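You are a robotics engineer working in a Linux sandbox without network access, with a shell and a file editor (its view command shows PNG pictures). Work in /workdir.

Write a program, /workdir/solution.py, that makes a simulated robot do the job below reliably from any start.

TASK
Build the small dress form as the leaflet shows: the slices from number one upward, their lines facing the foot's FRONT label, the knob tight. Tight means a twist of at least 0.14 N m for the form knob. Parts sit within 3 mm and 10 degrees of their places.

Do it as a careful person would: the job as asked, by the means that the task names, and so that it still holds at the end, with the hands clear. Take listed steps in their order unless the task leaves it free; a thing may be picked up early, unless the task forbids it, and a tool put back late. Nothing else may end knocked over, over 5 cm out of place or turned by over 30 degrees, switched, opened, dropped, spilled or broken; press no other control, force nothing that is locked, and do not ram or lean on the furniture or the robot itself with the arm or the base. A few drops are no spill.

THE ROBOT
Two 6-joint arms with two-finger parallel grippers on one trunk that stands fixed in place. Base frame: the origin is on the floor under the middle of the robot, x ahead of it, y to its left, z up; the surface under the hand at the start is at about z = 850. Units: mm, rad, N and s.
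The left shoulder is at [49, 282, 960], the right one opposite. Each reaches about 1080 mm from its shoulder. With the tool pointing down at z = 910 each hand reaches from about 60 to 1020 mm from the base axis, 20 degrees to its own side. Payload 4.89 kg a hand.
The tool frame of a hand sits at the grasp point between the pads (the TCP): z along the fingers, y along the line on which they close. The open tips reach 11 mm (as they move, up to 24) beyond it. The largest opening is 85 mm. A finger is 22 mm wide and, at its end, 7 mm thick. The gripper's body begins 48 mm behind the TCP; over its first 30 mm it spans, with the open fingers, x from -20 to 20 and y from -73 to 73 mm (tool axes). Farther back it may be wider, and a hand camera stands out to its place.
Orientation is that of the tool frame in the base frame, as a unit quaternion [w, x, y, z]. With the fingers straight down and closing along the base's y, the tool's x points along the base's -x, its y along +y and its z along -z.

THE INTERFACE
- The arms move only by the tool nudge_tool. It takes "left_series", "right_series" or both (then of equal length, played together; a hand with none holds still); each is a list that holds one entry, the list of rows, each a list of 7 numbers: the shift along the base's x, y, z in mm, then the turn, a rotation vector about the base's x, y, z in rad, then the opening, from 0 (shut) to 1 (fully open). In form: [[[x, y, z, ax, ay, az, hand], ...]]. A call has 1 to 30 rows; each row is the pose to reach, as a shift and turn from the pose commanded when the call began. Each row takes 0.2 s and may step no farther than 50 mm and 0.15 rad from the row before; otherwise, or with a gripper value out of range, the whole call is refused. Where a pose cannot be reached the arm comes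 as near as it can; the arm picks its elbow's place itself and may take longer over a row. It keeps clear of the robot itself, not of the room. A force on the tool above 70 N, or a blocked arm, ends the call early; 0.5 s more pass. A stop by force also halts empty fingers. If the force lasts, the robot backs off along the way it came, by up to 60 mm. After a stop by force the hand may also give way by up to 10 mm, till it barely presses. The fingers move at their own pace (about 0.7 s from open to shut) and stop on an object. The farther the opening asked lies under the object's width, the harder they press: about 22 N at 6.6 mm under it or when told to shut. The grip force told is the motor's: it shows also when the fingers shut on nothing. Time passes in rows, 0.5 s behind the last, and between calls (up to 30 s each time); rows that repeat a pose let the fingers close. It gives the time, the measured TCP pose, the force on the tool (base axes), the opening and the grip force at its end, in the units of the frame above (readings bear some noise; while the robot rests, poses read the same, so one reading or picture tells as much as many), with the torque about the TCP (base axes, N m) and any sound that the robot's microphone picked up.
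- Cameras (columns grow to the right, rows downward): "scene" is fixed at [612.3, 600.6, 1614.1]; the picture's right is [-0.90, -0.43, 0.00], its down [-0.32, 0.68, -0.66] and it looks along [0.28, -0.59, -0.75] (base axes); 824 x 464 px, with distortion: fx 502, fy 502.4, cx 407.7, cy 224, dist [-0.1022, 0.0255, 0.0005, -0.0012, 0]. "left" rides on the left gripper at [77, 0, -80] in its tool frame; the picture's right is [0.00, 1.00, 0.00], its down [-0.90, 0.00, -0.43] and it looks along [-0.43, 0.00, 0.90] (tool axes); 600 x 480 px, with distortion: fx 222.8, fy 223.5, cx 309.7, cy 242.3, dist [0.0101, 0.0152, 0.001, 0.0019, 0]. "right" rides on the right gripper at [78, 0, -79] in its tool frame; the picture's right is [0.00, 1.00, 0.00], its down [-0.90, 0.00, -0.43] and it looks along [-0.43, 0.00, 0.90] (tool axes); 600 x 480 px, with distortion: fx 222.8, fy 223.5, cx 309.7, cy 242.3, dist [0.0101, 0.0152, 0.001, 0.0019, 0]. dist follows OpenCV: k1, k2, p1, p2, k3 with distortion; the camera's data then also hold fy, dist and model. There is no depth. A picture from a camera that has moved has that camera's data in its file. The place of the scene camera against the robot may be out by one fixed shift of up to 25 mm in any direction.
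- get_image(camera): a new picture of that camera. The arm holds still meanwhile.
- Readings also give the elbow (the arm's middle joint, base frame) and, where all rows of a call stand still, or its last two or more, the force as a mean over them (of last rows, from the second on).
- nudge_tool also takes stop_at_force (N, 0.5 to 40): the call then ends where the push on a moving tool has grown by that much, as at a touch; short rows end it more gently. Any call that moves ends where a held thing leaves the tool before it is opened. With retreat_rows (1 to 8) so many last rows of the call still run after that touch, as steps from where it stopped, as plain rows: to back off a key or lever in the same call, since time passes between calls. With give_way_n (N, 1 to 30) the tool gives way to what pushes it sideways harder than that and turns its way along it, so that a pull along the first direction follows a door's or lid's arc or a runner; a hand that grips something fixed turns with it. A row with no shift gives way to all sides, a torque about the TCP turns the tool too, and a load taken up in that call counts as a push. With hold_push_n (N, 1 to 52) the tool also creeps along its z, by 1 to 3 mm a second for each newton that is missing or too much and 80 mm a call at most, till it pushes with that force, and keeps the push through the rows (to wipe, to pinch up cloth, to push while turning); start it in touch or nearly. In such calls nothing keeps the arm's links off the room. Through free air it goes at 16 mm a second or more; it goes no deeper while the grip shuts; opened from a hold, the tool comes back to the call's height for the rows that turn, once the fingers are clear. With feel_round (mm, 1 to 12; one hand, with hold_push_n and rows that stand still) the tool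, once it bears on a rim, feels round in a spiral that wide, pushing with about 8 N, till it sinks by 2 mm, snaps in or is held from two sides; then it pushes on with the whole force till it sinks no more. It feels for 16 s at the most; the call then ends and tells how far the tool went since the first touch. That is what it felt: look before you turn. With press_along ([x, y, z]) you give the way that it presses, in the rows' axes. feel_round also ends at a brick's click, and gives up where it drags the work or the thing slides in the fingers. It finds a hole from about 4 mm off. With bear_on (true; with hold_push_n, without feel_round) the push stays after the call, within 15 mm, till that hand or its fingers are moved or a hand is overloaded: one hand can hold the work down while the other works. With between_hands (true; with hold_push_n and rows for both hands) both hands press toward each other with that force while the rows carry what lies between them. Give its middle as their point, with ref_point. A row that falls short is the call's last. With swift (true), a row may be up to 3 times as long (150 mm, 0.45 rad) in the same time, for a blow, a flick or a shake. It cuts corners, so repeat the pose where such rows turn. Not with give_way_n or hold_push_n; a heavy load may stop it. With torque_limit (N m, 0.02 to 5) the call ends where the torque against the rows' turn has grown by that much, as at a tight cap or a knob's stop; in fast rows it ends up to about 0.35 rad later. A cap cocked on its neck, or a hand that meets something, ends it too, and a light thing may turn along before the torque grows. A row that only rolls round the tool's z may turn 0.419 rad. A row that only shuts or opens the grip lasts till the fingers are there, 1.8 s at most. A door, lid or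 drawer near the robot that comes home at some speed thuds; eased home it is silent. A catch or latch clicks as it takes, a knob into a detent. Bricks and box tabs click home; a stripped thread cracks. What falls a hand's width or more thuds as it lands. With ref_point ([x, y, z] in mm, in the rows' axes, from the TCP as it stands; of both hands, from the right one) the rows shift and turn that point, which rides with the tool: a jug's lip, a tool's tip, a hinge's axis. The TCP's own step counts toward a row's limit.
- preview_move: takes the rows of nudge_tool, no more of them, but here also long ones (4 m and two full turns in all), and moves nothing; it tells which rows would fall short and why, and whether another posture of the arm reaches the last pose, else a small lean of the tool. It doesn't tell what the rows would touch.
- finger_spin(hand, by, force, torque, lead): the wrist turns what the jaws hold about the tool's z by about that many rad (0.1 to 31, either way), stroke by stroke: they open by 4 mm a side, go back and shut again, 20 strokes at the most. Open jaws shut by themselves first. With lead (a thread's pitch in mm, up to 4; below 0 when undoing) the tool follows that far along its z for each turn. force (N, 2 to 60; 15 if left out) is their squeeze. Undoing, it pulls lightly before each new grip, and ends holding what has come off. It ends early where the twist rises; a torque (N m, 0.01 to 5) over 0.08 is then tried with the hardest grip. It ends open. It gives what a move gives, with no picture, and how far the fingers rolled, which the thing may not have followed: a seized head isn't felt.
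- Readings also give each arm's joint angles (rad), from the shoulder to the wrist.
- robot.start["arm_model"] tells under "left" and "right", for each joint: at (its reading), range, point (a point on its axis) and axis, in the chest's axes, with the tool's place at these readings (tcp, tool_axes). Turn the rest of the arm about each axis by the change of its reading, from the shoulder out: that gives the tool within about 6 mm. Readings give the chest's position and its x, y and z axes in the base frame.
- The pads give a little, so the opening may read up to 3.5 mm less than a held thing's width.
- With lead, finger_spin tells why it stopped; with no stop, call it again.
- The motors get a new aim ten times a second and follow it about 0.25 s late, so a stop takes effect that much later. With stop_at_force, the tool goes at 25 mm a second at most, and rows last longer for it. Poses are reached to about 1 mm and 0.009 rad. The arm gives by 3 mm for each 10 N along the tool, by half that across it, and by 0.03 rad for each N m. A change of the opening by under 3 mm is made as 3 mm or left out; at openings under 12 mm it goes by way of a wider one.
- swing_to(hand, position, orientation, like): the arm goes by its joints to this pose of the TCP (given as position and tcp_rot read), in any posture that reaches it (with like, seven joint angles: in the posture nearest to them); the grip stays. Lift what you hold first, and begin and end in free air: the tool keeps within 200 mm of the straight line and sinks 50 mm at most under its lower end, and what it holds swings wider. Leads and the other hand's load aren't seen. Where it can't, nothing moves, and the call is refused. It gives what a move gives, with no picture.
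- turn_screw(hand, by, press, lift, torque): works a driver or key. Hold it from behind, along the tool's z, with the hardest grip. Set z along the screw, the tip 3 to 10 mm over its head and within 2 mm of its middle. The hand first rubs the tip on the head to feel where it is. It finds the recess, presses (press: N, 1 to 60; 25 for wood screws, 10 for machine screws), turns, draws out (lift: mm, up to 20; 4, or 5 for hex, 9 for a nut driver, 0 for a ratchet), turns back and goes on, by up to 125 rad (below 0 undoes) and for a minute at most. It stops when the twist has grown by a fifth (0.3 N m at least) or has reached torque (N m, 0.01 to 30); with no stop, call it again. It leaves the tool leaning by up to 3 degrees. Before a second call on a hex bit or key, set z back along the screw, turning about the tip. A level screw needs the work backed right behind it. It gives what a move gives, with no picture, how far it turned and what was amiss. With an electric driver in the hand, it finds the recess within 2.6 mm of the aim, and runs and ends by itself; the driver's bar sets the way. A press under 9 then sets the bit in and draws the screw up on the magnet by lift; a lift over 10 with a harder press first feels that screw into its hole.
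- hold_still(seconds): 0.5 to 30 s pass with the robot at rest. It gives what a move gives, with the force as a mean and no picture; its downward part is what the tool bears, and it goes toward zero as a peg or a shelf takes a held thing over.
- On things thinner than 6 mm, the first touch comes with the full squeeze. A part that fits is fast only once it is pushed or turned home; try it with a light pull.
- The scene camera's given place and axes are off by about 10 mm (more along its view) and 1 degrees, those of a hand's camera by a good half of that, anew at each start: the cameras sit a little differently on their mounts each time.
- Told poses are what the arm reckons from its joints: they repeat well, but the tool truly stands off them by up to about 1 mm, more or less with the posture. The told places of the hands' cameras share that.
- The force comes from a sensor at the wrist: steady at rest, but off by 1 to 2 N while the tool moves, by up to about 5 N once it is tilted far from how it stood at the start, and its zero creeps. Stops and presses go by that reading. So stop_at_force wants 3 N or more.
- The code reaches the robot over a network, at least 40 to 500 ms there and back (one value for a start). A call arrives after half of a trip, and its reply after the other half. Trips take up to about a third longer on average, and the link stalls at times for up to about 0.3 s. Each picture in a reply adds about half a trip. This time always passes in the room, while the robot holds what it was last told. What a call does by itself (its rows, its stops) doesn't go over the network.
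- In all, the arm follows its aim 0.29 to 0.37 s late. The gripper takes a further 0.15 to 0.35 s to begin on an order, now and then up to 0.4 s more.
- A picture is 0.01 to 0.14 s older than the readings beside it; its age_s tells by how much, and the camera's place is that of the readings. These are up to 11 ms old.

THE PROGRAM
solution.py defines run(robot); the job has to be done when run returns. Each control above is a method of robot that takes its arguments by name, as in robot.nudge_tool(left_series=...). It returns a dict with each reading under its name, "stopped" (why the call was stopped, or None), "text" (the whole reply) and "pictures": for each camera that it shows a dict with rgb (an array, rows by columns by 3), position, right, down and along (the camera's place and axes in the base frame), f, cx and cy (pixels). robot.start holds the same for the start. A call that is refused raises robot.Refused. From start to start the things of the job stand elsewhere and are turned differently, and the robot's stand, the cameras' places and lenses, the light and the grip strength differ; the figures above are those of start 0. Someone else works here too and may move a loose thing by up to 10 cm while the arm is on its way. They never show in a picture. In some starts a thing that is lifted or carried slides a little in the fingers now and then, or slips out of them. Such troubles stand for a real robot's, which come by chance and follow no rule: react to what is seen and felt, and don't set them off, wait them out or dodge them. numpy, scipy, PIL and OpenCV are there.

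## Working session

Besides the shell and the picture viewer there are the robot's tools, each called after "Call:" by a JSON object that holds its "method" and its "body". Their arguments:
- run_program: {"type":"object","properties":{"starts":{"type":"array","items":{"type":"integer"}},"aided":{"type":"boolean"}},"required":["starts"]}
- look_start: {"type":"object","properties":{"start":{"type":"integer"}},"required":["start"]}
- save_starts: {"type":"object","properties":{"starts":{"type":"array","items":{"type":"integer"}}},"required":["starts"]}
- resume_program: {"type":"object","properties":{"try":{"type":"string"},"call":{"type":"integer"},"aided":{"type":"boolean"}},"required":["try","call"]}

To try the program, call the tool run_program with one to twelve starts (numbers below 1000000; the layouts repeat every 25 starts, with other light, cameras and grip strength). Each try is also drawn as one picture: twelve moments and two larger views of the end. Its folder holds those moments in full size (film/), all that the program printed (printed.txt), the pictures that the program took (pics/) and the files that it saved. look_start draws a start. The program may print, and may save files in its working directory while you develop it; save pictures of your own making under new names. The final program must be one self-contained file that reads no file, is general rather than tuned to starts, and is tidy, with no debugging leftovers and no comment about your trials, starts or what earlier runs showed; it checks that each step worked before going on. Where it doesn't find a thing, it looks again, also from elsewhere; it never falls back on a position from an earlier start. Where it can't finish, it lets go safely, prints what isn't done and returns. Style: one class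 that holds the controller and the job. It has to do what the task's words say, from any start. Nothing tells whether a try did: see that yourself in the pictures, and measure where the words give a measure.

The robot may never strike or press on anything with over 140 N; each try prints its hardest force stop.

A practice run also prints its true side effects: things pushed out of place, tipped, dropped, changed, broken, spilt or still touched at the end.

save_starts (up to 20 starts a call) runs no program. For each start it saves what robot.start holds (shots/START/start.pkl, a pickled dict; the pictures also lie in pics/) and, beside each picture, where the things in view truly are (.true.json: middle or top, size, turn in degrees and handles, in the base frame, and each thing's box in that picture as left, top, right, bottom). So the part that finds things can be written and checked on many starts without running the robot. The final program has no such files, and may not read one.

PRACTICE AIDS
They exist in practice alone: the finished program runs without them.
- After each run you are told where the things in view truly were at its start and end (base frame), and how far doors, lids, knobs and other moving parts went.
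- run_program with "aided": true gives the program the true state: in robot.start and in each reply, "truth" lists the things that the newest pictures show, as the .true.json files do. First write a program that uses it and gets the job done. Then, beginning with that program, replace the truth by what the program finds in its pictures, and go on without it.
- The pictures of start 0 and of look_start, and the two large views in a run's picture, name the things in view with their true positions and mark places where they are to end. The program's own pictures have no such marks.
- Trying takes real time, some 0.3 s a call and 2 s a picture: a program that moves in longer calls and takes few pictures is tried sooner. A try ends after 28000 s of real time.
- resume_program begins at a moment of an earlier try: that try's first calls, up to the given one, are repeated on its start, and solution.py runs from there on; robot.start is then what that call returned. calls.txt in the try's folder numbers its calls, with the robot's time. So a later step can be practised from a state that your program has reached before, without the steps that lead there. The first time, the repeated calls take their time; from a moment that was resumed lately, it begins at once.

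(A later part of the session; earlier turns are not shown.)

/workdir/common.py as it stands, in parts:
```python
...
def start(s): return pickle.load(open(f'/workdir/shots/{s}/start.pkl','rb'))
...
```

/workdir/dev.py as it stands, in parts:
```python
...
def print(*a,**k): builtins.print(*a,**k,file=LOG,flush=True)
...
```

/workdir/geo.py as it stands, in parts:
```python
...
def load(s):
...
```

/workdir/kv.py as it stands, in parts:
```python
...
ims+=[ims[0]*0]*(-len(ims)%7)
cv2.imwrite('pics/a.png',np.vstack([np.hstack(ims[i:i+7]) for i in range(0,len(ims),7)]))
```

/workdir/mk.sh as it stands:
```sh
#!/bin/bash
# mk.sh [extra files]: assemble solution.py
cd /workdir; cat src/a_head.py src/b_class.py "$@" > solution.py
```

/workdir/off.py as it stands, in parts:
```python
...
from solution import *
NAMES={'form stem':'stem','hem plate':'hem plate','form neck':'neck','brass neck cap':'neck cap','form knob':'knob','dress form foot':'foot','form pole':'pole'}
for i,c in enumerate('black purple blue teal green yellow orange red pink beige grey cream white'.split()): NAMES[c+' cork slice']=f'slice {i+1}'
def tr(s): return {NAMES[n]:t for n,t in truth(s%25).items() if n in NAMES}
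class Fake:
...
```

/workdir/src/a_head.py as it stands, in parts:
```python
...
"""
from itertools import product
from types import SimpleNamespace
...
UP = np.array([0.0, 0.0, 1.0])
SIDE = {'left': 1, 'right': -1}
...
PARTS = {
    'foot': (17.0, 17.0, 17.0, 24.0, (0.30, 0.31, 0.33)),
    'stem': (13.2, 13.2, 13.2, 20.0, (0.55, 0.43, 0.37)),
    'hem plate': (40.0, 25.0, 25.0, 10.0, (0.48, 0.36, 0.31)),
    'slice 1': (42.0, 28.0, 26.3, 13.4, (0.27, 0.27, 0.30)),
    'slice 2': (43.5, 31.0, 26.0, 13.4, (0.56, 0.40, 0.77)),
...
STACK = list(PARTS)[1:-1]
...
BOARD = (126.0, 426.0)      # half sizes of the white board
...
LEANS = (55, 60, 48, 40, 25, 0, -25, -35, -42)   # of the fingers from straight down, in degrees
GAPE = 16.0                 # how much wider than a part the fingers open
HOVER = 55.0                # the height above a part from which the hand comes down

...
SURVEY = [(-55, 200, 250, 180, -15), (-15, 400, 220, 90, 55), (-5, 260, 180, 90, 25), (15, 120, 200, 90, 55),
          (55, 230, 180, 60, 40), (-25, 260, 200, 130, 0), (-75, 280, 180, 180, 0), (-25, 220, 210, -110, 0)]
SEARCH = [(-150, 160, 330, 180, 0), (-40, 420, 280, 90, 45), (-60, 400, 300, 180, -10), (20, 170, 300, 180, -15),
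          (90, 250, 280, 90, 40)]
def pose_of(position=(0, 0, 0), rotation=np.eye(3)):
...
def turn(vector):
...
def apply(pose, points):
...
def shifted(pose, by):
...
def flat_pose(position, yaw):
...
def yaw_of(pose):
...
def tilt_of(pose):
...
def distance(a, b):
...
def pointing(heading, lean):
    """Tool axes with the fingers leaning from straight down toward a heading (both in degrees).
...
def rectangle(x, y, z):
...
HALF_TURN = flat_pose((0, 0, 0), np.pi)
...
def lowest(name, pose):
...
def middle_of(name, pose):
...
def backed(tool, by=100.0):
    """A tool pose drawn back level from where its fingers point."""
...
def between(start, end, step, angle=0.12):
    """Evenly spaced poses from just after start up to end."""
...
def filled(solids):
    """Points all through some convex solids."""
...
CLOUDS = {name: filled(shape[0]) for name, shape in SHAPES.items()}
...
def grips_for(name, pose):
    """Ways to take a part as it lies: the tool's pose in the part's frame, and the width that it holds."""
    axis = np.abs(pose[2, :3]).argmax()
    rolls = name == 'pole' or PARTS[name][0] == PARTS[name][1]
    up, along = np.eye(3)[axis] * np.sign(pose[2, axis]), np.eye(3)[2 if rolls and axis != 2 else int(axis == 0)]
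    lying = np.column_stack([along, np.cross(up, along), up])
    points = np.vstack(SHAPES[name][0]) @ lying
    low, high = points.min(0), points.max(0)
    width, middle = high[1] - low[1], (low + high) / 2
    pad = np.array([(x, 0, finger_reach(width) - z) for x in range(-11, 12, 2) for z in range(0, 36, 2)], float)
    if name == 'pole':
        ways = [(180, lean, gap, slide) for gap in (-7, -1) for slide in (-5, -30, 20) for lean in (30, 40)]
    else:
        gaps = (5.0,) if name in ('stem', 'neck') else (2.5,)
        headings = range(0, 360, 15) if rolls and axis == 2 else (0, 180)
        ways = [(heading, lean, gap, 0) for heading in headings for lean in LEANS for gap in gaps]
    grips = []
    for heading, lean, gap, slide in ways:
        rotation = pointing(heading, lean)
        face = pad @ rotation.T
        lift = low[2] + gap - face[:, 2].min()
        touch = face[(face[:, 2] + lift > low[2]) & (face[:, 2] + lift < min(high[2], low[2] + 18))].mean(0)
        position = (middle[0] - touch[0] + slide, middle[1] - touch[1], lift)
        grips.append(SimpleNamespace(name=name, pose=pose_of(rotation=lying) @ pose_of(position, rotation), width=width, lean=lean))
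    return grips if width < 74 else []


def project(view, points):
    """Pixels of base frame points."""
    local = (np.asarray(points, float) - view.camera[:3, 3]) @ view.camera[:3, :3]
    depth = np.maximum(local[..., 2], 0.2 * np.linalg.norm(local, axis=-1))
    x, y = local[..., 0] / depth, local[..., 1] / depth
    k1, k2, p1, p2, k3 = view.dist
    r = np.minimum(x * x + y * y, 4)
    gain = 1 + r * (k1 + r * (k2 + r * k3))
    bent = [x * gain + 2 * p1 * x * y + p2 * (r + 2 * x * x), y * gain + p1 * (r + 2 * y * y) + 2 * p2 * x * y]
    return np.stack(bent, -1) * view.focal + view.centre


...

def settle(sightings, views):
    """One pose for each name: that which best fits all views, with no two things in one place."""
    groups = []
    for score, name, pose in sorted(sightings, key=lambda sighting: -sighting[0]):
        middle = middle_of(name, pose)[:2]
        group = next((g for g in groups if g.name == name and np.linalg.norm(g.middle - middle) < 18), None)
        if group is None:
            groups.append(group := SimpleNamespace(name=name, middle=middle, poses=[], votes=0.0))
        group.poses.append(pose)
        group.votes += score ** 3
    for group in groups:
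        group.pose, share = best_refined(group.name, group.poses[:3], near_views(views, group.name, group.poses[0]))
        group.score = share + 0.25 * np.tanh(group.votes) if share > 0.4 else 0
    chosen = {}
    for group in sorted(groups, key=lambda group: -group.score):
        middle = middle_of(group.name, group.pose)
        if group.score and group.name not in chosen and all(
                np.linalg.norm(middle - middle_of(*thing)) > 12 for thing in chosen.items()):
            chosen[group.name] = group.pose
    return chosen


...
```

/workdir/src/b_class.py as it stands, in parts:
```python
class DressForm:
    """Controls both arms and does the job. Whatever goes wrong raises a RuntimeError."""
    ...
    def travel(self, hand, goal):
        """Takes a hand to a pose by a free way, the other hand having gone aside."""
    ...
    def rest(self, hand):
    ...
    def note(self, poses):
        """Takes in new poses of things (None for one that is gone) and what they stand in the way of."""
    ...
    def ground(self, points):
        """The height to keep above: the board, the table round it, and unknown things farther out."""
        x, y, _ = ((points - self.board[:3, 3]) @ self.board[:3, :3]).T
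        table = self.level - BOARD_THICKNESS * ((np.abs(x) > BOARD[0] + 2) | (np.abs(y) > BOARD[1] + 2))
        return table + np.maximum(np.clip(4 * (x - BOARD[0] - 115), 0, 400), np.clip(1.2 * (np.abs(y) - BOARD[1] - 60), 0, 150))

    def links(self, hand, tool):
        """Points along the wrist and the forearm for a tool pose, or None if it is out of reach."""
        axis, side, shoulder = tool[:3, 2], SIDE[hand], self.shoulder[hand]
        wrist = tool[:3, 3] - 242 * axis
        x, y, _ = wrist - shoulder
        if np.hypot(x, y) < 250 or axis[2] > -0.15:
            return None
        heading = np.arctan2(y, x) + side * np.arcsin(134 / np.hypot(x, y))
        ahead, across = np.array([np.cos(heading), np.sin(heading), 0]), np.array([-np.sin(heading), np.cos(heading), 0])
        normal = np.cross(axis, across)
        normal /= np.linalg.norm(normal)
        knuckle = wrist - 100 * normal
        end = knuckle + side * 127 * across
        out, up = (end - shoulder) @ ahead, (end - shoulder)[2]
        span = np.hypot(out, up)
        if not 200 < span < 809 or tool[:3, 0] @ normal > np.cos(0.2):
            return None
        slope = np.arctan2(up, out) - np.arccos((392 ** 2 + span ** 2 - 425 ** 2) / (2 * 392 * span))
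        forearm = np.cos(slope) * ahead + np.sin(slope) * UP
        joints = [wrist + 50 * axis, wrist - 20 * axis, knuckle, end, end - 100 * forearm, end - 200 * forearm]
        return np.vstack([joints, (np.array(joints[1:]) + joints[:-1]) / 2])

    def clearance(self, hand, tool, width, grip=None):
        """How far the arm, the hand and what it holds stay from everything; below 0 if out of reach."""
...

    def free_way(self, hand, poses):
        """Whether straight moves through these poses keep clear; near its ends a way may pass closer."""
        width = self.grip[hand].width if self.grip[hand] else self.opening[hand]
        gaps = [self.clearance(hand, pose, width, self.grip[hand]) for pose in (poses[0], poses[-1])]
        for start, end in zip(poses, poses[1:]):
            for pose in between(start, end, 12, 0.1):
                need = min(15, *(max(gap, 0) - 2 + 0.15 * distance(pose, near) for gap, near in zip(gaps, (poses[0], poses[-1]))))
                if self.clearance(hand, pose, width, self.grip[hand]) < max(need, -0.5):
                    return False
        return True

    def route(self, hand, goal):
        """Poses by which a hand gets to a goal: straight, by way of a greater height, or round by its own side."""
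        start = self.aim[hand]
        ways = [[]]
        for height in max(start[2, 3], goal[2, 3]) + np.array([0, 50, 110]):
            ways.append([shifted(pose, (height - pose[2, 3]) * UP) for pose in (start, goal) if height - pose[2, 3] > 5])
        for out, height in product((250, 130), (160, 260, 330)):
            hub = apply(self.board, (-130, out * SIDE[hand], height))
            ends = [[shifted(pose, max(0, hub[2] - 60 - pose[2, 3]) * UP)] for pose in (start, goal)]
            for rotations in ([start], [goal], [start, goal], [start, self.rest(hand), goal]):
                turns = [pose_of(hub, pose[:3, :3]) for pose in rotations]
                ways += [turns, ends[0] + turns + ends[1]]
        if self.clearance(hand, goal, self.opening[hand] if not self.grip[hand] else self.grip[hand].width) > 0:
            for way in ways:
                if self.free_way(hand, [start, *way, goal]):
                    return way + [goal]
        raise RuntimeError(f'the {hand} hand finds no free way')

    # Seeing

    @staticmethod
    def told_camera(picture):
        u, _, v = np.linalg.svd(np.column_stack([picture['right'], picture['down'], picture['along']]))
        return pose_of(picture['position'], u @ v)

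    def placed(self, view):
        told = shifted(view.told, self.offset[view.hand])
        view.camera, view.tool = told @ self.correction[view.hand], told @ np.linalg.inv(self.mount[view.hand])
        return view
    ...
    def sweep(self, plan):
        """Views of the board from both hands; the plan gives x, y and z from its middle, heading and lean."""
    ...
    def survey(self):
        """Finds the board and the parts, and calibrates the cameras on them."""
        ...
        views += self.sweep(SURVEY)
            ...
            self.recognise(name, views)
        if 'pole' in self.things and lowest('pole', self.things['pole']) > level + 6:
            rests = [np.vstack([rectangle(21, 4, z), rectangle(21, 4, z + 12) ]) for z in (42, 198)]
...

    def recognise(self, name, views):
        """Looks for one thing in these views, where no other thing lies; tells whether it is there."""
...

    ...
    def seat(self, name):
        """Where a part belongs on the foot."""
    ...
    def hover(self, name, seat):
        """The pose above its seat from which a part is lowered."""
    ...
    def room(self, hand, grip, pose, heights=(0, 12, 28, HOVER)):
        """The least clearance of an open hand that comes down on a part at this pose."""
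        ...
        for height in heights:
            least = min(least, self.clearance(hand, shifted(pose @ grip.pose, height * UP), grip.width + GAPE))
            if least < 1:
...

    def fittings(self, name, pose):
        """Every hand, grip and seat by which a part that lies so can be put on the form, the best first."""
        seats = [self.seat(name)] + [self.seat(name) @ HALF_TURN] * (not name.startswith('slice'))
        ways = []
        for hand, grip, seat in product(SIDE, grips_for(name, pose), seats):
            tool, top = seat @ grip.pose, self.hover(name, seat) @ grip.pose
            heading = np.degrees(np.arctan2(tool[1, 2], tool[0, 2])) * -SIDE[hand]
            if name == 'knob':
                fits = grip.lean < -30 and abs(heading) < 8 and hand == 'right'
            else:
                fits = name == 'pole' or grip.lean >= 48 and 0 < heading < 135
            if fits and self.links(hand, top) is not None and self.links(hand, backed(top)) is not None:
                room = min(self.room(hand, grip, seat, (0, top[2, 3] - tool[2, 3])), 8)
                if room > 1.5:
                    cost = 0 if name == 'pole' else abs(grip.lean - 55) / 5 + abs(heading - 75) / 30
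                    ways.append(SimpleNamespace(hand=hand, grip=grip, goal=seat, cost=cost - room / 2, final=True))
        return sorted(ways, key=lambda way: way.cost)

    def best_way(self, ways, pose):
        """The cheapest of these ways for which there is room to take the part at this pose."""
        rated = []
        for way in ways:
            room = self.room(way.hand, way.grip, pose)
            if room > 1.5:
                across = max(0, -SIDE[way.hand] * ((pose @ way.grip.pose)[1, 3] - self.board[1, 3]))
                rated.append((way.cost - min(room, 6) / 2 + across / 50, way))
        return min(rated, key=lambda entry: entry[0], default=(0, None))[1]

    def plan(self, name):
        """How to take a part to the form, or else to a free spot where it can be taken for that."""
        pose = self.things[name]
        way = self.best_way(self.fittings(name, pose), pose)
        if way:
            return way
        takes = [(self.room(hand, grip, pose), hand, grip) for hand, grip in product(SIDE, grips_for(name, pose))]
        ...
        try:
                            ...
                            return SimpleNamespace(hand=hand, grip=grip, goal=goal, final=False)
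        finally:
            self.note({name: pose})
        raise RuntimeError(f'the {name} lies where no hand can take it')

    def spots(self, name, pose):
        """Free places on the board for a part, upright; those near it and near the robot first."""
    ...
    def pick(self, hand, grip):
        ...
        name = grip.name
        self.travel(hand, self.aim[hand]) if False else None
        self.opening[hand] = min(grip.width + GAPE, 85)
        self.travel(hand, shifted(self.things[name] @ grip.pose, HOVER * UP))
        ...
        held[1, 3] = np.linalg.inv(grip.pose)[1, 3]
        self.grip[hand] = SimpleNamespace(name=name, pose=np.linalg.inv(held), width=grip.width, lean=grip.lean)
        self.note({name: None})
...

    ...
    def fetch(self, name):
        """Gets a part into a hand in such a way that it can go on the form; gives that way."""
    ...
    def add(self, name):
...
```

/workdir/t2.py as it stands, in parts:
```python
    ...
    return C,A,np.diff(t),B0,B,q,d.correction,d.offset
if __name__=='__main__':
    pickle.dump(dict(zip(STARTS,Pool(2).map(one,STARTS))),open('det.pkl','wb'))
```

```bash
cd /workdir && cat > dry.py <<'E'
from off import *
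from multiprocessing import Pool
import traceback
cv2.setNumThreads(1)
D=pickle.load(open('det.pkl','rb'))
S.fit=lambda shape,pose,*a,**k:(pose,1.0); S.facing=lambda *a:1; S.scan=lambda sh,poses,*a:poses[0]; S.hide=lambda *a:None
class Dry(DressForm):
    def measured(s,h): return s.aim[h] if hasattr(s,'aim') else DressForm.measured(s,h)
    def play(s,h,poses,**g):
        for p in poses:
            if s.links(h,p) is None: s.log.append(f'REACH {h} {p[:3,3].round()}'); break
        s.aim[h]=poses[-1]; s.reading=dict(s.reading,stopped=None); s.reading[h+'_width']=max(s.opening[h],s.w); s.calls+=1; return False
    def look(s,h): return SimpleNamespace(hand=h,tool=s.aim[h])
    def plan(s,n):
        t=time.time(); w=DressForm.plan(s,n); s.w=w.grip.width; t=time.time()-t
        tool=w.goal@w.grip.pose
        s.log.append(f"{n.replace('slice ','s')}:{w.hand[0]}{w.grip.lean}"+('' if w.final else '>')+(f'[{t:.0f}s]' if t>2 else '')); return w
def world(s):
    T=tr(s); c=np.array(T['pole']['centre'],float); F=c+[126,6,0]; W={'foot':flat_pose((F[0],F[1],893),-np.pi/2)}
    R=turn((np.pi/2,0,0)); W['pole']=pose_of(c-132*R[:,2],R)
    for n,t in T.items():
        if n in PARTS and n!='foot': W[n]=flat_pose(np.array(t['centre'])+[0,0,PARTS[n][3]/2],np.radians(t['yaw']))
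    rng=np.random.default_rng(s)
    for n,p in (('neck',(140,-120,866)),('neck cap',(140,30,858)),('knob',(53,-170,885))):
        if n not in W: W[n]=flat_pose((F[0]+p[0],F[1]+p[1],p[2]),rng.uniform(0,6))
    if s in D:
        for n in ('neck','neck cap','knob','stem'): W[n]=D[s][0][n]
    if s==11: W['hem plate']=pose_of((686,406,868),turn((0,0,-1.45))@turn((0,-0.22,0)))
    return W,F
def one(s):
    d=Dry(Fake(start(s))); d.log=[]; d.calls=0; d.w=0; W,F=world(s); t0=time.time()
    try:
        d.board=pose_of((F[0]-35,F[1],859)); d.note(W); d.note_fixtures()
        n=len(d.sweep(SURVEY)); d.log.append(f'views{n}')
        for name in ['pole',*STACK,'knob']: d.add(name) if name!='knob' else d.fetch(name)
        d.grip={h:None for h in SIDE}
        n=len(d.sweep(SEARCH)); d.log.append(f'views{n}')
    except Exception as e: d.log.append('FAIL '+(str(e) if isinstance(e,RuntimeError) else traceback.format_exc())+' @'+' '.join(f.name for f in traceback.extract_tb(e.__traceback__)))
    return f'{s} {time.time()-t0:.0f}s {d.calls}c '+' '.join(x for x in d.log if not (x[0]=='s' and x.endswith('55') and (x[-3]=='l')==(x[1]=='t' or int(x[1:x.index(":")])%2==0)))
if __name__=='__main__':
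    for r in Pool(2).imap(one,[int(a) for a in sys.argv[1:]] or range(25)): print(r,flush=True)
E
python3 - <<'E'
s=open('/workdir/src/b_class.py').read()
a=s.index("        if 'pole' in self.things and lowest("); b=s.index("    def recognise(")
s=s[:a]+'''        self.note_fixtures()

    def note_fixtures(self):
        """Notes the board's edges and the two rests under the pole as things to keep clear of."""
        edge = np.arange(-BOARD[1], BOARD[1], 6)
        fixtures = [apply(self.board, np.column_stack([0 * edge + x, edge, 0 * edge])) for x in (-BOARD[0], BOARD[0])]
        if 'pole' in self.things and lowest('pole', self.things['pole']) > self.level + 6:
            rests = [np.vstack([rectangle(21, 6, z - 6), rectangle(21, 6, z + 6)]) for z in (54, 210)]
            fixtures.append(apply(self.things['pole'], filled(rests)) - 10 * UP)
        self.fixtures = np.vstack(fixtures)
        self.note({})

'''+s[b:]
s=s.replace("        self.travel(hand, self.aim[hand]) if False else None\n","")
open('/workdir/src/b_class.py','w').write(s)
E
./mk.sh; export OMP_NUM_THREADS=1 OPENBLAS_NUM_THREADS=1; timeout 550 python3 dry.py 0 1 8 14
```

```text
0 4s 163c views16 pole:r30 hem plate:l55 s3:r25> s6:r55 FAIL the right hand finds no free way @one add fetch pick travel go route
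1 1s 46c views16 pole:r30 FAIL the hem plate lies where no hand can take it @one add fetch plan plan
8 2s 47c views16 pole:r30 hem plate:r55 FAIL the right hand finds no free way @one add fetch pick travel go route
14 9s 32c views16 pole:l30 FAIL the stem lies where no hand can take it @one add fetch plan plan
```

```bash
cd /workdir && cat > t13.py <<'E'
from dry import *
for s,name in ((1,'hem plate'),(14,'stem'),(0,'slice 3'),(0,'slice 6')):
    d=Dry(Fake(start(s))); d.log=[]; d.calls=0; d.w=0; W,F=world(s)
    d.board=pose_of((F[0]-35,F[1],859)); d.note(W); d.note_fixtures(); d.note({'pole':d.seat('pole')})
    p=W[name]; print(s,name,p.round(1)[:3].tolist())
    c=apply(p,CLOUDS[name]); print({n:round(cdist(c,apply(q,CLOUDS[n])).min()) for n,q in d.things.items() if cdist(c,apply(q,CLOUDS[n])).min()<40})
    for h in SIDE: print(h,[(g.lean,round(d.room(h,g,p),1)) for g in grips_for(name,p)])
    print([(w.hand,w.grip.lean,round(w.cost,1)) for w in d.fittings(name,np.eye(4))][:8])
E
python3 t13.py | sed 's/np.float64//g'
```

```text
1 hem plate [[1.0, 0.0, 0.0, 721.0], [-0.0, 1.0, 0.0, 107.0], [0.0, 0.0, 1.0, 869.0]]
{'hem plate': 0, 'slice 6': 16}
left [(55, -1.0), (60, -1.0), (48, (0.0)), (40, (0.0)), (25, (0.0)), (0, (0.0)), (-25, -1.0), (-35, -1.0), (-42, -1.0), (55, -1.0), (60, -1.0), (48, -1.0), (40, -1.0), (25, (0.0)), (0, (0.0)), (-25, (0.0)), (-35, (0.0)), (-42, (0.0))]
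right [(55, (0.0)), (60, (0.0)), (48, (0.0)), (40, (0.0)), (25, (0.0)), (0, (0.0)), (-25, -1.0), (-35, -1.0), (-42, -1.0), (55, -1.0), (60, -1.0), (48, -1.0), (40, -1.0), (25, -1.0), (0, (0.0)), (-25, (0.0)), (-35, (0.0)), (-42, (0.0))]
[('left', 55, (-3.5)), ('right', 55, (-3.5)), ('right', 55, (-3.5)), ('left', 55, (-3.5)), ('left', 60, (-2.5)), ('right', 60, (-2.5)), ('right', 60, (-2.5)), ('left', 60, (-2.5))]
14 stem [[-0.0, -0.1, 1.0, 986.3], [1.0, 0.1, 0.0, 92.8], [-0.1, 1.0, 0.1, 863.3]]
{'stem': 0}
left [(55, -1.0), (60, -1.0), (48, (3.8)), (40, (3.8)), (25, (3.7)), (0, -1.0), (-25, -1.0), (-35, -1.0), (-42, -1.0), (55, -1.0), (60, -1.0), (48, -1.0), (40, -1.0), (25, -1.0), (0, -1.0), (-25, (3.7)), (-35, (3.8)), (-42, (0.0))]
right [(55, (-4.8)), (60, -1.0), (48, (3.8)), (40, -1.0), (25, -1.0), (0, -1.0), (-25, -1.0), (-35, -1.0), (-42, -1.0), (55, -1.0), (60, -1.0), (48, -1.0), (40, -1.0), (25, -1.0), (0, -1.0), (-25, -1.0), (-35, -1.0), (-42, -1.0)]
[('left', 55, (-3.9)), ('right', 55, (-3.9)), ('right', 55, (-3.9)), ('left', 55, (-3.9)), ('left', 55, (-3.5)), ('right', 55, (-3.5)), ('right', 55, (-3.5)), ('left', 55, (-3.5))]
0 slice 3 [[0.0, 1.0, 0.0, 822.0], [-1.0, 0.0, 0.0, -454.0], [0.0, 0.0, 1.0, 871.7]]
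{'slice 1': 32, 'slice 3': 0, 'slice 9': 19}
left [(55, -1.0), (60, -1.0), (48, -1.0), (40, -1.0), (25, -1.0), (0, -1.0), (-25, -1.0), (-35, -1.0), (-42, -1.0), (55, -1.0), (60, -1.0), (48, -1.0), (40, -1.0), (25, -1.0), (0, -1.0), (-25, -1.0), (-35, -1.0), (-42, -1.0)]
right [(55, (2.0)), (60, (1.7)), (48, (2.0)), (40, (2.0)), (25, (2.0)), (0, (2.0)), (-25, (2.0)), (-35, (2.0)), (-42, (0.6)), (55, (-5.4)), (60, (-40.3)), (48, (2.0)), (40, (2.0)), (25, (2.0)), (0, (2.0)), (-25, (2.0)), (-35, (2.0)), (-42, (2.0))]
[('left', 55, (-3.5)), ('right', 55, (-3.5)), ('left', 60, (-2.5)), ('right', 60, (-2.5))]
0 slice 6 [[-1.0, -0.1, 0.0, 713.0], [0.1, -1.0, 0.0, 182.0], [0.0, 0.0, 1.0, 871.7]]
{'slice 6': 0}
left [(55, -1.0), (60, -1.0), (48, -1.0), (40, (4.2)), (25, (4.6)), (0, (4.8)), (-25, (4.6)), (-35, (4.3)), (-42, (4.1)), (55, -1.0), (60, -1.0), (48, -1.0), (40, -1.0), (25, -1.0), (0, -1.0), (-25, -1.0), (-35, -1.0), (-42, -1.0)]
right [(55, -1.0), (60, -1.0), (48, -1.0), (40, -1.0), (25, -1.0), (0, -1.0), (-25, (4.6)), (-35, (4.3)), (-42, (4.1)), (55, (3.7)), (60, (3.5)), (48, (3.9)), (40, (4.2)), (25, (4.6)), (0, -1.0), (-25, -1.0), (-35, -1.0), (-42, -1.0)]
[('left', 55, (-3.5)), ('right', 55, (-3.5)), ('left', 60, (-2.5)), ('right', 60, (-2.5)), ('right', 48, (-0.9))]
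```

```bash
cd /workdir && python3 - <<'E'
s=open('src/a_head.py').read()
a=s.index("    if name == 'pole':\n        ways = [(180"); b=s.index("def project(view")
s=s[:a]+'''    if name == 'pole':
        ways = product([180], (30, 40), (-7, -1), (5, 30, -20))
    elif rolls and axis == 2:
        ways = product(range(0, 360, 15), LEANS, [5.0 if name in REVERSIBLE else 2.5], [0])
    else:
        ways = product((0, 180), LEANS, [2.5], (0, -5, -9) if rolls else [0])
    grips = []
    for heading, lean, gap, ahead in ways:
        rotation = pointing(heading, lean)
        face = pad @ rotation.T
        lift = low[2] + gap - face[:, 2].min()
        touch = face[(face[:, 2] + lift > low[2]) & (face[:, 2] + lift < min(high[2], low[2] + 18))].mean(0)
        position = (middle[0] - touch[0] + ahead * np.sign(rotation[0, 2]), middle[1] - touch[1], lift)
        pose = pose_of(rotation=lying) @ pose_of(position, rotation)
        grips += [SimpleNamespace(name=name, pose=pose, width=width, lean=lean, opening=min(width + gape, 85))
                  for gape in ((16,) if rolls and axis == 2 else (16, 7))]
    return grips if width < 74 else []


'''+s[b:]
s=s.replace("GAPE = 16.0                 # how much wider than a part the fingers open\n","")
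s=s.replace("GLARE = ","REVERSIBLE = ('stem', 'neck')\nGLARE = ")
open('src/a_head.py','w').write(s)
s=open('src/b_class.py').read()
s=s.replace("self.opening[hand] = min(grip.width + GAPE, 85)","self.opening[hand] = grip.opening").replace("grip.width + GAPE","grip.opening")
s=s.replace("SimpleNamespace(name=name, pose=np.linalg.inv(held), width=grip.width, lean=grip.lean)","SimpleNamespace(**{**vars(grip), 'pose': np.linalg.inv(held)})")
s=s.replace("cost=cost - room / 2, final=True","cost=cost - room / 2 - grip.opening / 9, final=True")
s=s.replace('''        pose = self.things[name]
        way = self.best_way(''','''        pose = self.things[name]
        if name in REVERSIBLE and pose[:3, 2] @ (1, -0.5 * np.sign(pose[1, 3] - self.board[1, 3]), -2) > 0:
            self.note({name: (pose := pose @ pose_of(-PARTS[name][3] * UP, turn((np.pi, 0, 0))))})
        way = self.best_way(''')
s=s.replace('''        for out, height in product((250, 130), (160, 260, 330)):
            hub = apply(self.board, (-130, out * SIDE[hand], height))
''','''        for (x, y), height in product(((-130, 250), (-130, 130), (-200, 0), (-130, -130)), (160, 260, 330)):
            hub = apply(self.board, (x, y * SIDE[hand], height))
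''')
open('src/b_class.py','w').write(s)
s=open('dry.py').read()
s=s.replace("    def look(s,h)","""    def route(s,h,g):
        try: return DressForm.route(s,h,g)
        except RuntimeError:
            f=lambda p:f'{p[:3,3].round()} hd{np.degrees(np.arctan2(p[0,1],-p[1,1])):.0f} ln{np.degrees(np.arctan2(p[2,0],-p[2,2])):.0f} c{s.clearance(h,p,s.opening[h],s.grip[h]):.1f}'
            s.log.append(f'<{s.built[-1:]} {f(s.aim[h])} -> {f(g)}>'); raise
    def look(s,h)""")
s=s.replace("{w.grip.lean}\"+","{w.grip.lean}\"+('n' if w.grip.opening-w.grip.width<10 else '')+")
open('dry.py','w').write(s)
E
./mk.sh; export OMP_NUM_THREADS=1 OPENBLAS_NUM_THREADS=1; timeout 550 python3 dry.py 0 1 8 14
```

```text
0 8s 365c views16 pole:r30 hem plate:l55 s3:r25n> s6:r55 s7:r48 s8:r55 s9:r48 s12:l25> neck:r55 neck cap:l48 knob:r25> knob:r-35 views9
1 6s 370c views16 pole:r30 hem plate:r55n s3:r25n> s3:l55 s5:l55 s8:r55 s9:r48 s12:l25> s13:r25> neck:r55 neck cap:l55 knob:r25> knob:r-35 views9
8 3s 47c views16 pole:r30 hem plate:r55 <['stem'] [ 450. -400. 1150.] hd180 ln0 c30.0 -> [840.  44. 938.] hd3 ln55 c30.0> FAIL the right hand finds no free way @one add fetch pick travel go route route
14 9s 32c views16 pole:l30 FAIL the stem lies where no hand can take it @one add fetch plan plan
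```

```bash
cd /workdir && cat > t13.py <<'E'
from dry import *
for s in (8,0,5,23,4,16):
    d=Dry(Fake(start(s))); W,F=world(s)
    d.board=pose_of((F[0]-35,F[1],859)); d.note({'foot':W['foot']}); d.note({n:d.seat(n) for n in ['pole',*STACK]})
    seat=d.seat('knob'); print(s,F[:2])
    G={g.lean:g for g in grips_for('knob',np.eye(4))[:9]}
    for h in SIDE:
        out=[]
        for l in (-25,-35,-42,40,48,55):
            ok=[]
            for a in range(-130,131,5):
                T=flat_pose(seat[:3,3],np.radians(a+180*(l<0)))@G[l].pose
                if d.clearance(h,T,42)>1 and d.links(h,shifted(T,18*UP)) is not None: ok.append(a)
            runs=np.split(ok,np.where(np.diff(ok)>5)[0]+1) if ok else []
            out.append(f'{l}:'+','.join(f'{r[0]}..{r[-1]}' for r in runs))
        print('  ',h,'  '.join(out))
s,name=14,'stem'
d=Dry(Fake(start(s))); W,F=world(s)
d.board=pose_of((F[0]-35,F[1],859)); d.note(W); d.note_fixtures(); d.note({'pole':d.seat('pole')})
p=W[name]@pose_of(-20*UP,turn((np.pi,0,0))); goal=flat_pose((780,100,879),0); d.note({'stem':p})
T=[(h,g) for h in SIDE for g in grips_for(name,p) if d.room(h,g,p)>1.5]; d.note({'stem':None})
for h,g in T: print(h,g.lean,g.opening,g.pose[:3,3].round(),[round(d.room(h,g,flat_pose((760,60,879),a)),1) for a in np.arange(0,6,1.)])
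E
python3 t13.py | sed 's/np.float64//g'
```

```text
8 [ 855. -130.]
   left -25:  -35:-45..-25  -42:-65..-5  40:-65..-40,-10..-5  48:-75..-45,-10..5  55:-85..-45,-10..10
   right -25:-45..80  -35:-50..90  -42:-55..90  40:-55..-5,25..90  48:-60..-5,25..95  55:-60..-5,30..95
0 [855. -80.]
   left -25:  -35:-65..0  -42:-75..15  40:-75..-40,-10..10  48:-85..-40,-10..20  55:-90..-40,-5..25
   right -25:-30..75  -35:-45..85  -42:-45..90  40:-45..0,30..90  48:-50..0,30..95  55:-55..-5,30..95
5 [855.  20.]
   left -25:-65..10  -35:-80..30  -42:-85..35  40:-85..-35,-5..35  48:-90..-35,0..40  55:-95..-35,0..45
   right -25:5..50  -35:-20..75  -42:-25..85  40:-25..5,35..80  48:-30..5,35..90  55:-35..5,40..90
23 [ 805. -179.]
   left -25:  -35:-60..-20  -42:-75..0  40:-75..-45,-15..-5  48:-85..-45,-15..5  55:-90..-50,-15..10
   right -25:-75..105  -35:-75..105  -42:-75..105  40:-75..-5,20..105  48:-75..-5,25..105  55:-75..-10,25..105
4 [805. -30.]
   left -25:-80..20  -35:-90..35  -42:-95..40  40:-95..-35,-10..35  48:-100..-40,-5..40  55:-100..-40,-5..45
   right -25:-40..90  -35:-45..100  -42:-50..100  40:-50..5,35..100  48:-50..5,35..100  55:-55..0,35..105
16 [805.  70.]
   left -25:-95..50  -35:-100..55  -42:-100..55  40:-100..-30,0..55  48:-105..-30,0..60  55:-105..-35,0..60
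   right -25:-5..70  -35:-20..85  -42:-30..95  40:-25..10,40..90  48:-35..10,40..95  55:-35..5,40..100
```

```bash
cd /workdir && python3 - <<'E'
s=open('src/a_head.py').read()
s=s.replace("[5.0 if name in REVERSIBLE else 2.5], [0])","(5, 8) if name in REVERSIBLE else (2.5,), [0])")
s=s.replace("product((0, 180), LEANS, [2.5], (0,","product((0, 180), LEANS, (2.5, 5), (0,")
s=s.replace("width=width, lean=lean, opening=min(width + gape, 85))\n","width=width, lean=lean, opening=min(width + gape, 85),\n                                  cost=0.8 * gap - gape / 9)\n")
s=s.replace('''def settle(sightings''','''def levelled(name, pose):
    """A pose without a tilt that is too small to be real, and without the roll of a round part on its side."""
    axis = pose[:3, 2]
    if abs(axis[2]) < 0.3 and PARTS[name][0] == PARTS[name][1]:
        rotation = turn((np.arctan2(axis[1], axis[0]) + np.pi / 2) * UP) @ turn((np.pi / 2, 0, 0))
    elif tilt_of(pose) < (0.2 if name == 'knob' else 0.06):
        rotation = turn(yaw_of(pose) * UP)
    else:
        return pose
    return pose_of(middle_of(name, pose) + PARTS[name][3] / 2 * rotation[:, 2], rotation)


def settle(sightings''')
s=s.replace("chosen[group.name] = group.pose","chosen[group.name] = levelled(group.name, group.pose)")
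open('src/a_head.py','w').write(s)
s=open('src/b_class.py').read()
s=s.replace("np.clip(1.2 * (np.abs(y) - BOARD[1] - 60), 0, 150)","np.clip(np.abs(y) - BOARD[1] - 60, 0, 150)")
s=s.replace('''            for rotations in ([start], [goal], [start, goal], [start, self.rest(hand), goal]):
                turns = [pose_of(hub, pose[:3, :3]) for pose in rotations]
''','''            first, last, plain = start[:3, :3], goal[:3, :3], pointing(180, 0)
            for rotations in ([first], [last], [first, last], [first, plain], [first, plain, pointing(90, 20)], [first, plain, pointing(270, 20)]):
                turns = [pose_of(hub, rotation) for rotation in rotations]
''')
a=s.index("        seats = [self.seat(name)] +"); b=s.index("    def plan(")
s=s[:a]+'''        seats = [self.seat(name)] + [self.seat(name) @ HALF_TURN] * (not name.startswith('slice'))
        ways = []
        for hand, grip, seat in product(SIDE, grips_for(name, pose), seats):
            toward = (seat @ grip.pose)[:3, 2]
            heading = np.degrees(np.arctan2(toward[1], toward[0])) * -SIDE[hand]
            if name == 'knob':
                seat, cost = seat @ flat_pose((0, 0, 0), np.radians(STROKE[0] - heading)), abs(grip.lean + 42) / 5
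                fits = hand == 'right' and grip.lean < -30 and (seat @ grip.pose)[2, 2] < -0.6
            elif name == 'pole':
                fits, cost = True, 0
            else:
                fits, cost = toward[2] < -0.3 and (seat @ grip.pose)[2, 0] > 0.7 and 0 < heading < 135, abs(grip.lean - 55) / 5 + abs(heading - 75) / 30
            top = self.hover(name, seat) @ grip.pose
            if fits and self.links(hand, top) is not None and self.links(hand, backed(top)) is not None:
                room = min(self.room(hand, grip, seat, (0, (top - seat @ grip.pose)[2, 3])), 8)
                if room > 1.5:
                    ways.append(SimpleNamespace(hand=hand, grip=grip, goal=seat, cost=cost - room / 2, final=True))
        return ways

    def rated(self, ways, pose):
        """Those ways for which there is room to take the part at this pose, the easiest first."""
        rated = []
        for way in ways:
            room, tool, side = self.room(way.hand, way.grip, pose), pose @ way.grip.pose, SIDE[way.hand]
            if room > 1.5:
                strain = max(0, -side * (tool[1, 3] - self.board[1, 3])) / 50 + 2 * max(0, side * tool[1, 2]) - tool[1, 1]
                rated.append((way.cost + way.grip.cost - min(room, 6) / 2 + strain, way))
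        return [way for _, way in sorted(rated, key=lambda entry: entry[0])]

'''+s[b:]
a=s.index("        way = self.best_way(self.fittings"); b=s.index("        finally:\n            self.note({name: pose})")
s=s[:a]+'''        for way in self.rated(self.fittings(name, pose), pose):
            return way
        takes = self.rated([SimpleNamespace(hand=hand, grip=grip, cost=abs(grip.lean - 20) / 20, final=False)
                            for hand, grip in product(SIDE, grips_for(name, pose))], pose)
        try:
            self.note({name: None})
            onward = self.fittings(name, np.eye(4))
            for goal in self.spots(name, pose):
                if any(self.room(way.hand, way.grip, goal) > 2 and way.grip.opening > way.grip.width + 10 for way in onward):
                    for way in takes[:60]:
                        if self.room(way.hand, way.grip, goal) > 1.5:
                            way.goal = goal
                            return way
'''+s[b:]
open('src/b_class.py','w').write(s)
s=open('src/a_head.py').read()
s=s.replace("HOVER = ","STROKE = (72, -18)          # headings between which the knob is turned, in degrees\nHOVER = ")
open('src/a_head.py','w').write(s)
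s=open('dry.py').read()
s=s.replace("W[n]=D[s][0][n]","W[n]=levelled(n,D[s][0][n])")
open('dry.py','w').write(s)
E
./mk.sh; export OMP_NUM_THREADS=1 OPENBLAS_NUM_THREADS=1; timeout 570 python3 dry.py
```

```text
0 7s 322c views16 pole:r30 hem plate:l55 s6:r55 neck:r55 neck cap:l55 knob:r-42 views9
1 6s 333c views16 pole:r30 hem plate:r55n s5:l55 s12:l25> s13:r0> neck:r55 neck cap:l55 knob:r-42 views9
2 7s 299c views16 pole:r40 hem plate:r55 s4:l25> s8:l48 s12:l48 s13:r25> neck:r55 neck cap:r55 <['neck'] [ 805. -189. 1161.] hd90 ln55 c30.0 -> [ 945. -111.  930.] hd88 ln55 c30.0> FAIL the right hand finds no free way @one add fetch pick travel go route route
3 5s 311c views16 pole:r30 hem plate:l55 s5:l55 s7:r48 neck:r48 neck cap:l55 knob:r-42 views10
4 5s 314c views16 pole:r30 hem plate:l55n neck:r55 neck cap:l55 knob:r-42 views10
5 6s 333c views16 pole:r30 hem plate:l55 s5:r0> s6:l55n s13:r0> neck:r55 neck cap:l55 knob:r-42 views8
6 5s 317c views16 pole:r30 hem plate:l55 neck:r55 neck cap:l48 knob:r-42 views10
7 5s 151c views16 pole:r30 hem plate:l55 s1:r0> s1:l55 s2:l0> s5:l55 <['slice 4'] [ 751. -148.  940.] hd-2 ln55 c30.0 -> [ 804.  130. 1164.] hd-90 ln55 c30.0> FAIL the left hand finds no free way @one add thread travel go route route
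8 3s 55c views16 pole:r30 hem plate:r55 <['stem'] [840.  44. 938.] hd3 ln55 c30.0 -> [ 855. -239. 1161.] hd90 ln55 c30.0> FAIL the right hand finds no free way @one add thread travel go route route
9 6s 338c views16 pole:r30 hem plate:r55 s5:l55 s10:l25> s13:r0> neck:r55 neck cap:l55 knob:r-42 views8
10 6s 302c views16 pole:r30 hem plate:r55 s5:r25> s10:l25> neck:r48 neck cap:l55 <['neck'] [ 751.  -30. 1168.] hd0 ln48 c30.0 -> [ 450. -400. 1150.] hd180 ln0 c30.0> FAIL the right hand finds no free way @one add fetch pick travel go route route
11 8s 276c views16 pole:r30 hem plate:l55 s8:l25> s9:r48 s11:r48 neck:l55 <['slice 13'] [ 450.  400. 1150.] hd180 ln0 c30.0 -> [956. -78. 932.] hd-76 ln55 c30.0> FAIL the left hand finds no free way @one add fetch pick travel go route route
12 3s 49c views16 pole:r30 hem plate:r55 <['stem'] [796. -80. 957.] hd-0 ln55 c30.0 -> [ 450.  400. 1150.] hd180 ln0 c30.0> FAIL the left hand finds no free way @one add fetch pick travel go route route
13 5s 173c views16 pole:r30 hem plate:l55 s8:r55 <['slice 7'] [722. 327. 937.] hd6 ln55 c30.0 -> [ 853. -139. 1162.] hd90 ln55 c30.0> FAIL the right hand finds no free way @one add thread travel go route route
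14 7s 317c views16 pole:r30 stem:l-35> hem plate:l55 s4:l0> s8:l25> neck:r55 neck cap:r55 <['neck'] [1007.  -44.  930.] hd57 ln55 c27.3 -> [ 799. -126. 1163.] hd60 ln55 c30.0> FAIL the right hand finds no free way @one add thread travel go route route
15 5s 326c views16 pole:r30 hem plate:l55 s13:r25> neck:r55 neck cap:l55 knob:r-42 views10
16 5s 332c views16 pole:r30 hem plate:l55 s5:r25> s12:l48 s13:r25> neck:r55 neck cap:l55 knob:r-42 views10
17 6s 352c views16 pole:r30 stem:l40> stem:r55 hem plate:l55 s2:l0> s4:l0> s7:r0> neck:r55 neck cap:l55 knob:r-42 views10
18 7s 299c views16 pole:r40 hem plate:r55 s1:r0> s5:r25> neck:r55 neck cap:r55 <['neck'] [ 804. -110. 1161.] hd30 ln55 c30.0 -> [991. -60. 930.] hd67 ln55 c10.7> FAIL the right hand finds no free way @one add fetch pick travel go route route
19 2s 75c views16 pole:r30 hem plate:l55 FAIL the slice 2 lies where no hand can take it @one add fetch plan plan
20 8s 272c views16 pole:r30 hem plate:l55 neck:r55 neck cap:l25> <['neck'] [ 450.  400. 1150.] hd180 ln0 c30.0 -> [943.   3. 933.] hd-51 ln25 c27.9> FAIL the left hand finds no free way @one add fetch pick travel go route route
21 1s 46c views16 pole:r30 FAIL the hem plate lies where no hand can take it @one add fetch plan plan
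22 5s 315c views16 pole:r30 hem plate:l55 neck:r55 neck cap:l55 knob:r-42 views10
23 4s 58c views16 pole:r30 hem plate:l55 <['stem'] [662.   4. 938.] hd-7 ln55 c30.0 -> [ 805.  -70. 1161.] hd-90 ln55 c30.0> FAIL the left hand finds no free way @one add thread travel go route route
24 5s 321c views16 pole:r30 hem plate:l55 s13:r0> neck:r55 neck cap:l55 knob:r-42 views10
```

```bash
cd /workdir && python3 - <<'E'
s=open('src/b_class.py').read()
a=s.index("    def route("); b=s.index("    # Seeing")
s=s[:a]+'''    def route(self, hand, goal):
        """Poses by which a hand gets to a goal: straight, by way of a greater height, or by a detour."""
        start = self.aim[hand]
        for height in max(start[2, 3], goal[2, 3]) + np.array([-1000, 0, 50, 110]):
            way = [shifted(pose, (height - pose[2, 3]) * UP) for pose in (start, goal) if height - pose[2, 3] > 5]
            if self.free_way(hand, [start, *way, goal]):
                return way + [goal]
        chance, trees = np.random.default_rng(0), ([[start]], [[goal]])
        for count in range(1500):
            near = trees[count % 2][chance.integers(len(trees[count % 2]))][-1]
            pose = pose_of(near[:3, 3] + chance.normal((-40, 20 * SIDE[hand], 20), 70),
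                           turn(chance.normal(0, (0.15, 0.15, 0.8))) @ near[:3, :3])
            if pose[2, 3] < self.level + HOVER + 20 or pose[2, 2] > -0.45 or self.gap(hand, pose) < 25:
                continue
            ways = []
            for tree in trees:
                nearest = sorted(tree, key=lambda way: distance(way[-1], pose) - 60 * np.sum(way[-1][:3, :3] * pose[:3, :3]))
                ways += [way + [pose] for way in islice((way for way in nearest[:3] if self.free_way(hand, [way[-1], pose])), 1)]
                tree += [way for way in ways[-1:] if way[0] is tree[0][0]]
            if len(ways) == 2:
                left, way = ways[0] + ways[1][-2::-1], []
                while len(left) > 1:
                    left = left[next(i for i in range(len(left) - 1, 0, -1) if i == 1 or self.free_way(hand, [left[0], left[i]])):]
                    way.append(left[0])
                return way
        raise RuntimeError(f'the {hand} hand finds no free way')

'''+s[b:]
a=s.index("    def free_way("); b=s.index("    def route(")
s=s[:a]+'''    def gap(self, hand, tool):
        """The clearance of a hand as it is now, were it at this pose."""
        grip = self.grip[hand]
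        return self.clearance(hand, tool, grip.width if grip else max(self.opening[hand], self.reading[hand + '_width']), grip)

    def free_way(self, hand, poses):
        """Whether straight moves through these poses keep clear; near its ends a way may pass closer."""
        ends = [(max(self.gap(hand, pose), 0) - 2, pose) for pose in (poses[0], poses[-1])]
        steps = [pose for start, end in zip(poses, poses[1:]) for pose in between(start, end, 14, 0.08)]
        return all(self.gap(hand, pose) > np.clip(min(gap + 0.15 * distance(pose, end) for gap, end in ends), -0.5, 18)
                   for pose in steps[::4] + steps)

'''+s[b:]
s=s.replace("def links(self, hand, tool):","def links(self, hand, tool, roll=2.95):").replace("tool[:3, 0] @ normal > np.cos(0.2)","-tool[:3, 0] @ normal < np.cos(roll)")
s=s.replace('''            if room > 1.5:
                strain = max(0, -side * (tool[1, 3] - self.board[1, 3])) / 50 + 2 * max(0, side * tool[1, 2]) - tool[1, 1]
''','''            across = max(0, -side * (tool[1, 3] - self.board[1, 3]))
            if room > 1.5 and self.links(way.hand, tool, 2.8) is not None and (across < 160 or not way.final):
                strain = across / 40 + 2 * max(0, side * tool[1, 2]) - tool[1, 1]
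''')
s=s.replace("if fits and self.links(hand, top) is not None and self.links(hand, backed(top)) is not None:","if fits and all(self.links(hand, tool, 2.8) is not None for tool in (top, backed(top))):")
open('src/b_class.py','w').write(s)
s=open('src/a_head.py').read()
s=s.replace("import product","import islice, product")
open('src/a_head.py','w').write(s)
s=open('dry.py').read()
s=s.replace("        try: return DressForm.route(s,h,g)\n","""        try:
            t=time.time(); w=DressForm.route(s,h,g); t=time.time()-t
            if t>1 or len(w)>4: s.log.append(f'(route {len(w)} {t:.0f}s)')
            return w
""")
open('dry.py','w').write(s)
E
./mk.sh; export OMP_NUM_THREADS=1 OPENBLAS_NUM_THREADS=1; timeout 570 python3 dry.py
```

```text
0 8s 344c views16 pole:r30 (route 4 1s) hem plate:l25> hem plate:l55 s4:l0> s6:l25> neck:r55 (route 3 1s) neck cap:l55 knob:r-42 views9
1 7s 350c views16 pole:r30 hem plate:l25n> hem plate:l55 (route 3 1s) s5:r25> s12:l25> s13:r0> neck:r55 neck cap:l55 knob:r-42 views9
2 7s 340c views16 pole:r40 hem plate:r55 s4:l25> s8:l48 s11:r25> s12:l48 s13:r25> neck:r55 neck cap:l55 knob:r-42 views9
3 8s 342c views16 pole:r30 stem:l-35> hem plate:r55 s5:r25> s7:r48 neck:r25> neck:r55 neck cap:l55 knob:r-42 views10
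4 6s 321c views16 pole:r30 stem:l0> hem plate:l55n neck:r55 neck cap:l55 knob:r-42 views10
5 7s 331c views16 pole:r30 hem plate:l55 s5:r0> s6:l55n s13:r0> neck:r55 neck cap:l55 knob:r-42 views8
6 9s 326c views16 pole:r30 hem plate:l55 (route 2 1s) neck:r25> neck:r55 neck cap:l48 knob:r-42 views10
7 5s 348c views16 pole:r30 hem plate:l55 s1:r0> s1:l55 s2:l0> s5:r25> s12:l25> neck:r48 neck cap:l55 knob:r-42 views10
8 5s 272c views16 pole:r30 hem plate:l0> hem plate:r55 s2:l25> s2:r55 s4:l25> s4:r55 s6:l0> s6:l60 s8:l25> s8:l25> s8:l25> s8:l25> s8:l25> s8:l25> FAIL the slice 8 could not be taken @one add fetch
9 7s 341c views16 pole:r30 hem plate:r55 s1:r0> s5:l55 s10:l25> s13:r0> neck:r48 neck cap:l55 knob:r-42 views8
10 7s 344c views16 pole:r30 hem plate:r55 (route 2 1s) s5:r25> s10:l25> neck:r-25> neck:r55 neck cap:l55 knob:r-42 views10
11 7s 336c views16 pole:r30 hem plate:l55 s8:l25> s9:r48 s11:r48 neck:r25> neck:r55 neck cap:l55 knob:r-42 views10
12 7s 350c views16 pole:r30 stem:l25> hem plate:r55 s2:l25> s13:r0> neck:r55 neck cap:l-25> neck cap:l55 knob:r-42 views9
13 5s 326c views16 pole:r30 hem plate:l55 s8:l25> s13:r0> neck:r55 neck cap:l55 knob:r-42 views8
14 6s 341c views16 pole:r30 stem:l-35> hem plate:l55 s4:l0> s8:l25> neck:r55 neck cap:r55 knob:r-42 views8
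15 7s 324c views16 pole:r30 (route 3 2s) hem plate:l55 s13:r25> neck:r55 neck cap:l55 knob:r-42 views10
16 7s 342c views16 pole:r30 hem plate:l55 s5:r25> s12:l48 s13:r25> neck:r55 (route 3 1s) neck cap:l25> neck cap:l55 knob:r-42 views10
17 6s 351c views16 pole:r30 stem:l40> stem:r55 hem plate:l55 s2:l0> s4:l0> s7:r0> neck:r55 neck cap:l55 knob:r-42 views10
18 7s 352c views16 pole:r40 stem:l40> hem plate:r55 s1:r0> s5:r25> neck:r-25> neck:r55 neck cap:r55 knob:r-42 views9
19 2s 75c views16 pole:r30 hem plate:l55 FAIL the slice 2 lies where no hand can take it @one add fetch plan plan
20 7s 323c views16 pole:r30 stem:r55 hem plate:l55 neck:r55 neck cap:l25> (route 2 1s) neck cap:l55 knob:r-42 views10
21 1s 46c views16 pole:r30 FAIL the hem plate lies where no hand can take it @one add fetch plan plan
22 12s 319c views16 pole:r30 stem:r55 (route 5 4s) (route 5 3s) hem plate:l55 neck:r55 neck cap:l55 knob:r-42 views10
23 5s 327c views16 pole:r30 stem:l-25> hem plate:l25> hem plate:l55 neck:r55 neck cap:l55 knob:r-42 views9
24 6s 321c views16 pole:r30 hem plate:l55 s13:r0> neck:r48 (route 3 1s) neck cap:l55 knob:r-42 views10
```

```bash
cd /workdir && cat > t13.py <<'E'
from dry import *
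import matplotlib; matplotlib.use('Agg'); import matplotlib.pyplot as plt
fig,ax=plt.subplots(1,2,figsize=(14,7))
for a,(s,name) in zip(ax,((19,'slice 2'),(21,'hem plate'))):
    d=Dry(Fake(start(s))); d.log=[]; d.calls=0; d.w=0; W,F=world(s)
    d.board=pose_of((F[0]-35,F[1],859)); d.note(W); d.note_fixtures(); d.note({'pole':d.seat('pole')})
    p=W[name]; a.scatter(-d.obstacles[:,1],d.obstacles[:,0],c=d.obstacles[:,2].clip(0,880),s=4); a.set_xlim(-p[1,3]-130,-p[1,3]+130); a.set_ylim(p[0,3]-130,p[0,3]+130)
plt.savefig('pics/a.png')
E
python3 t13.py
```

```text
Traceback (most recent call last):
  File "/workdir/t13.py", line 2, in <module>
    import matplotlib; matplotlib.use('Agg'); import matplotlib.pyplot as plt
    ^^^^^^^^^^^^^^^^^
ModuleNotFoundError: No module named 'matplotlib'
```

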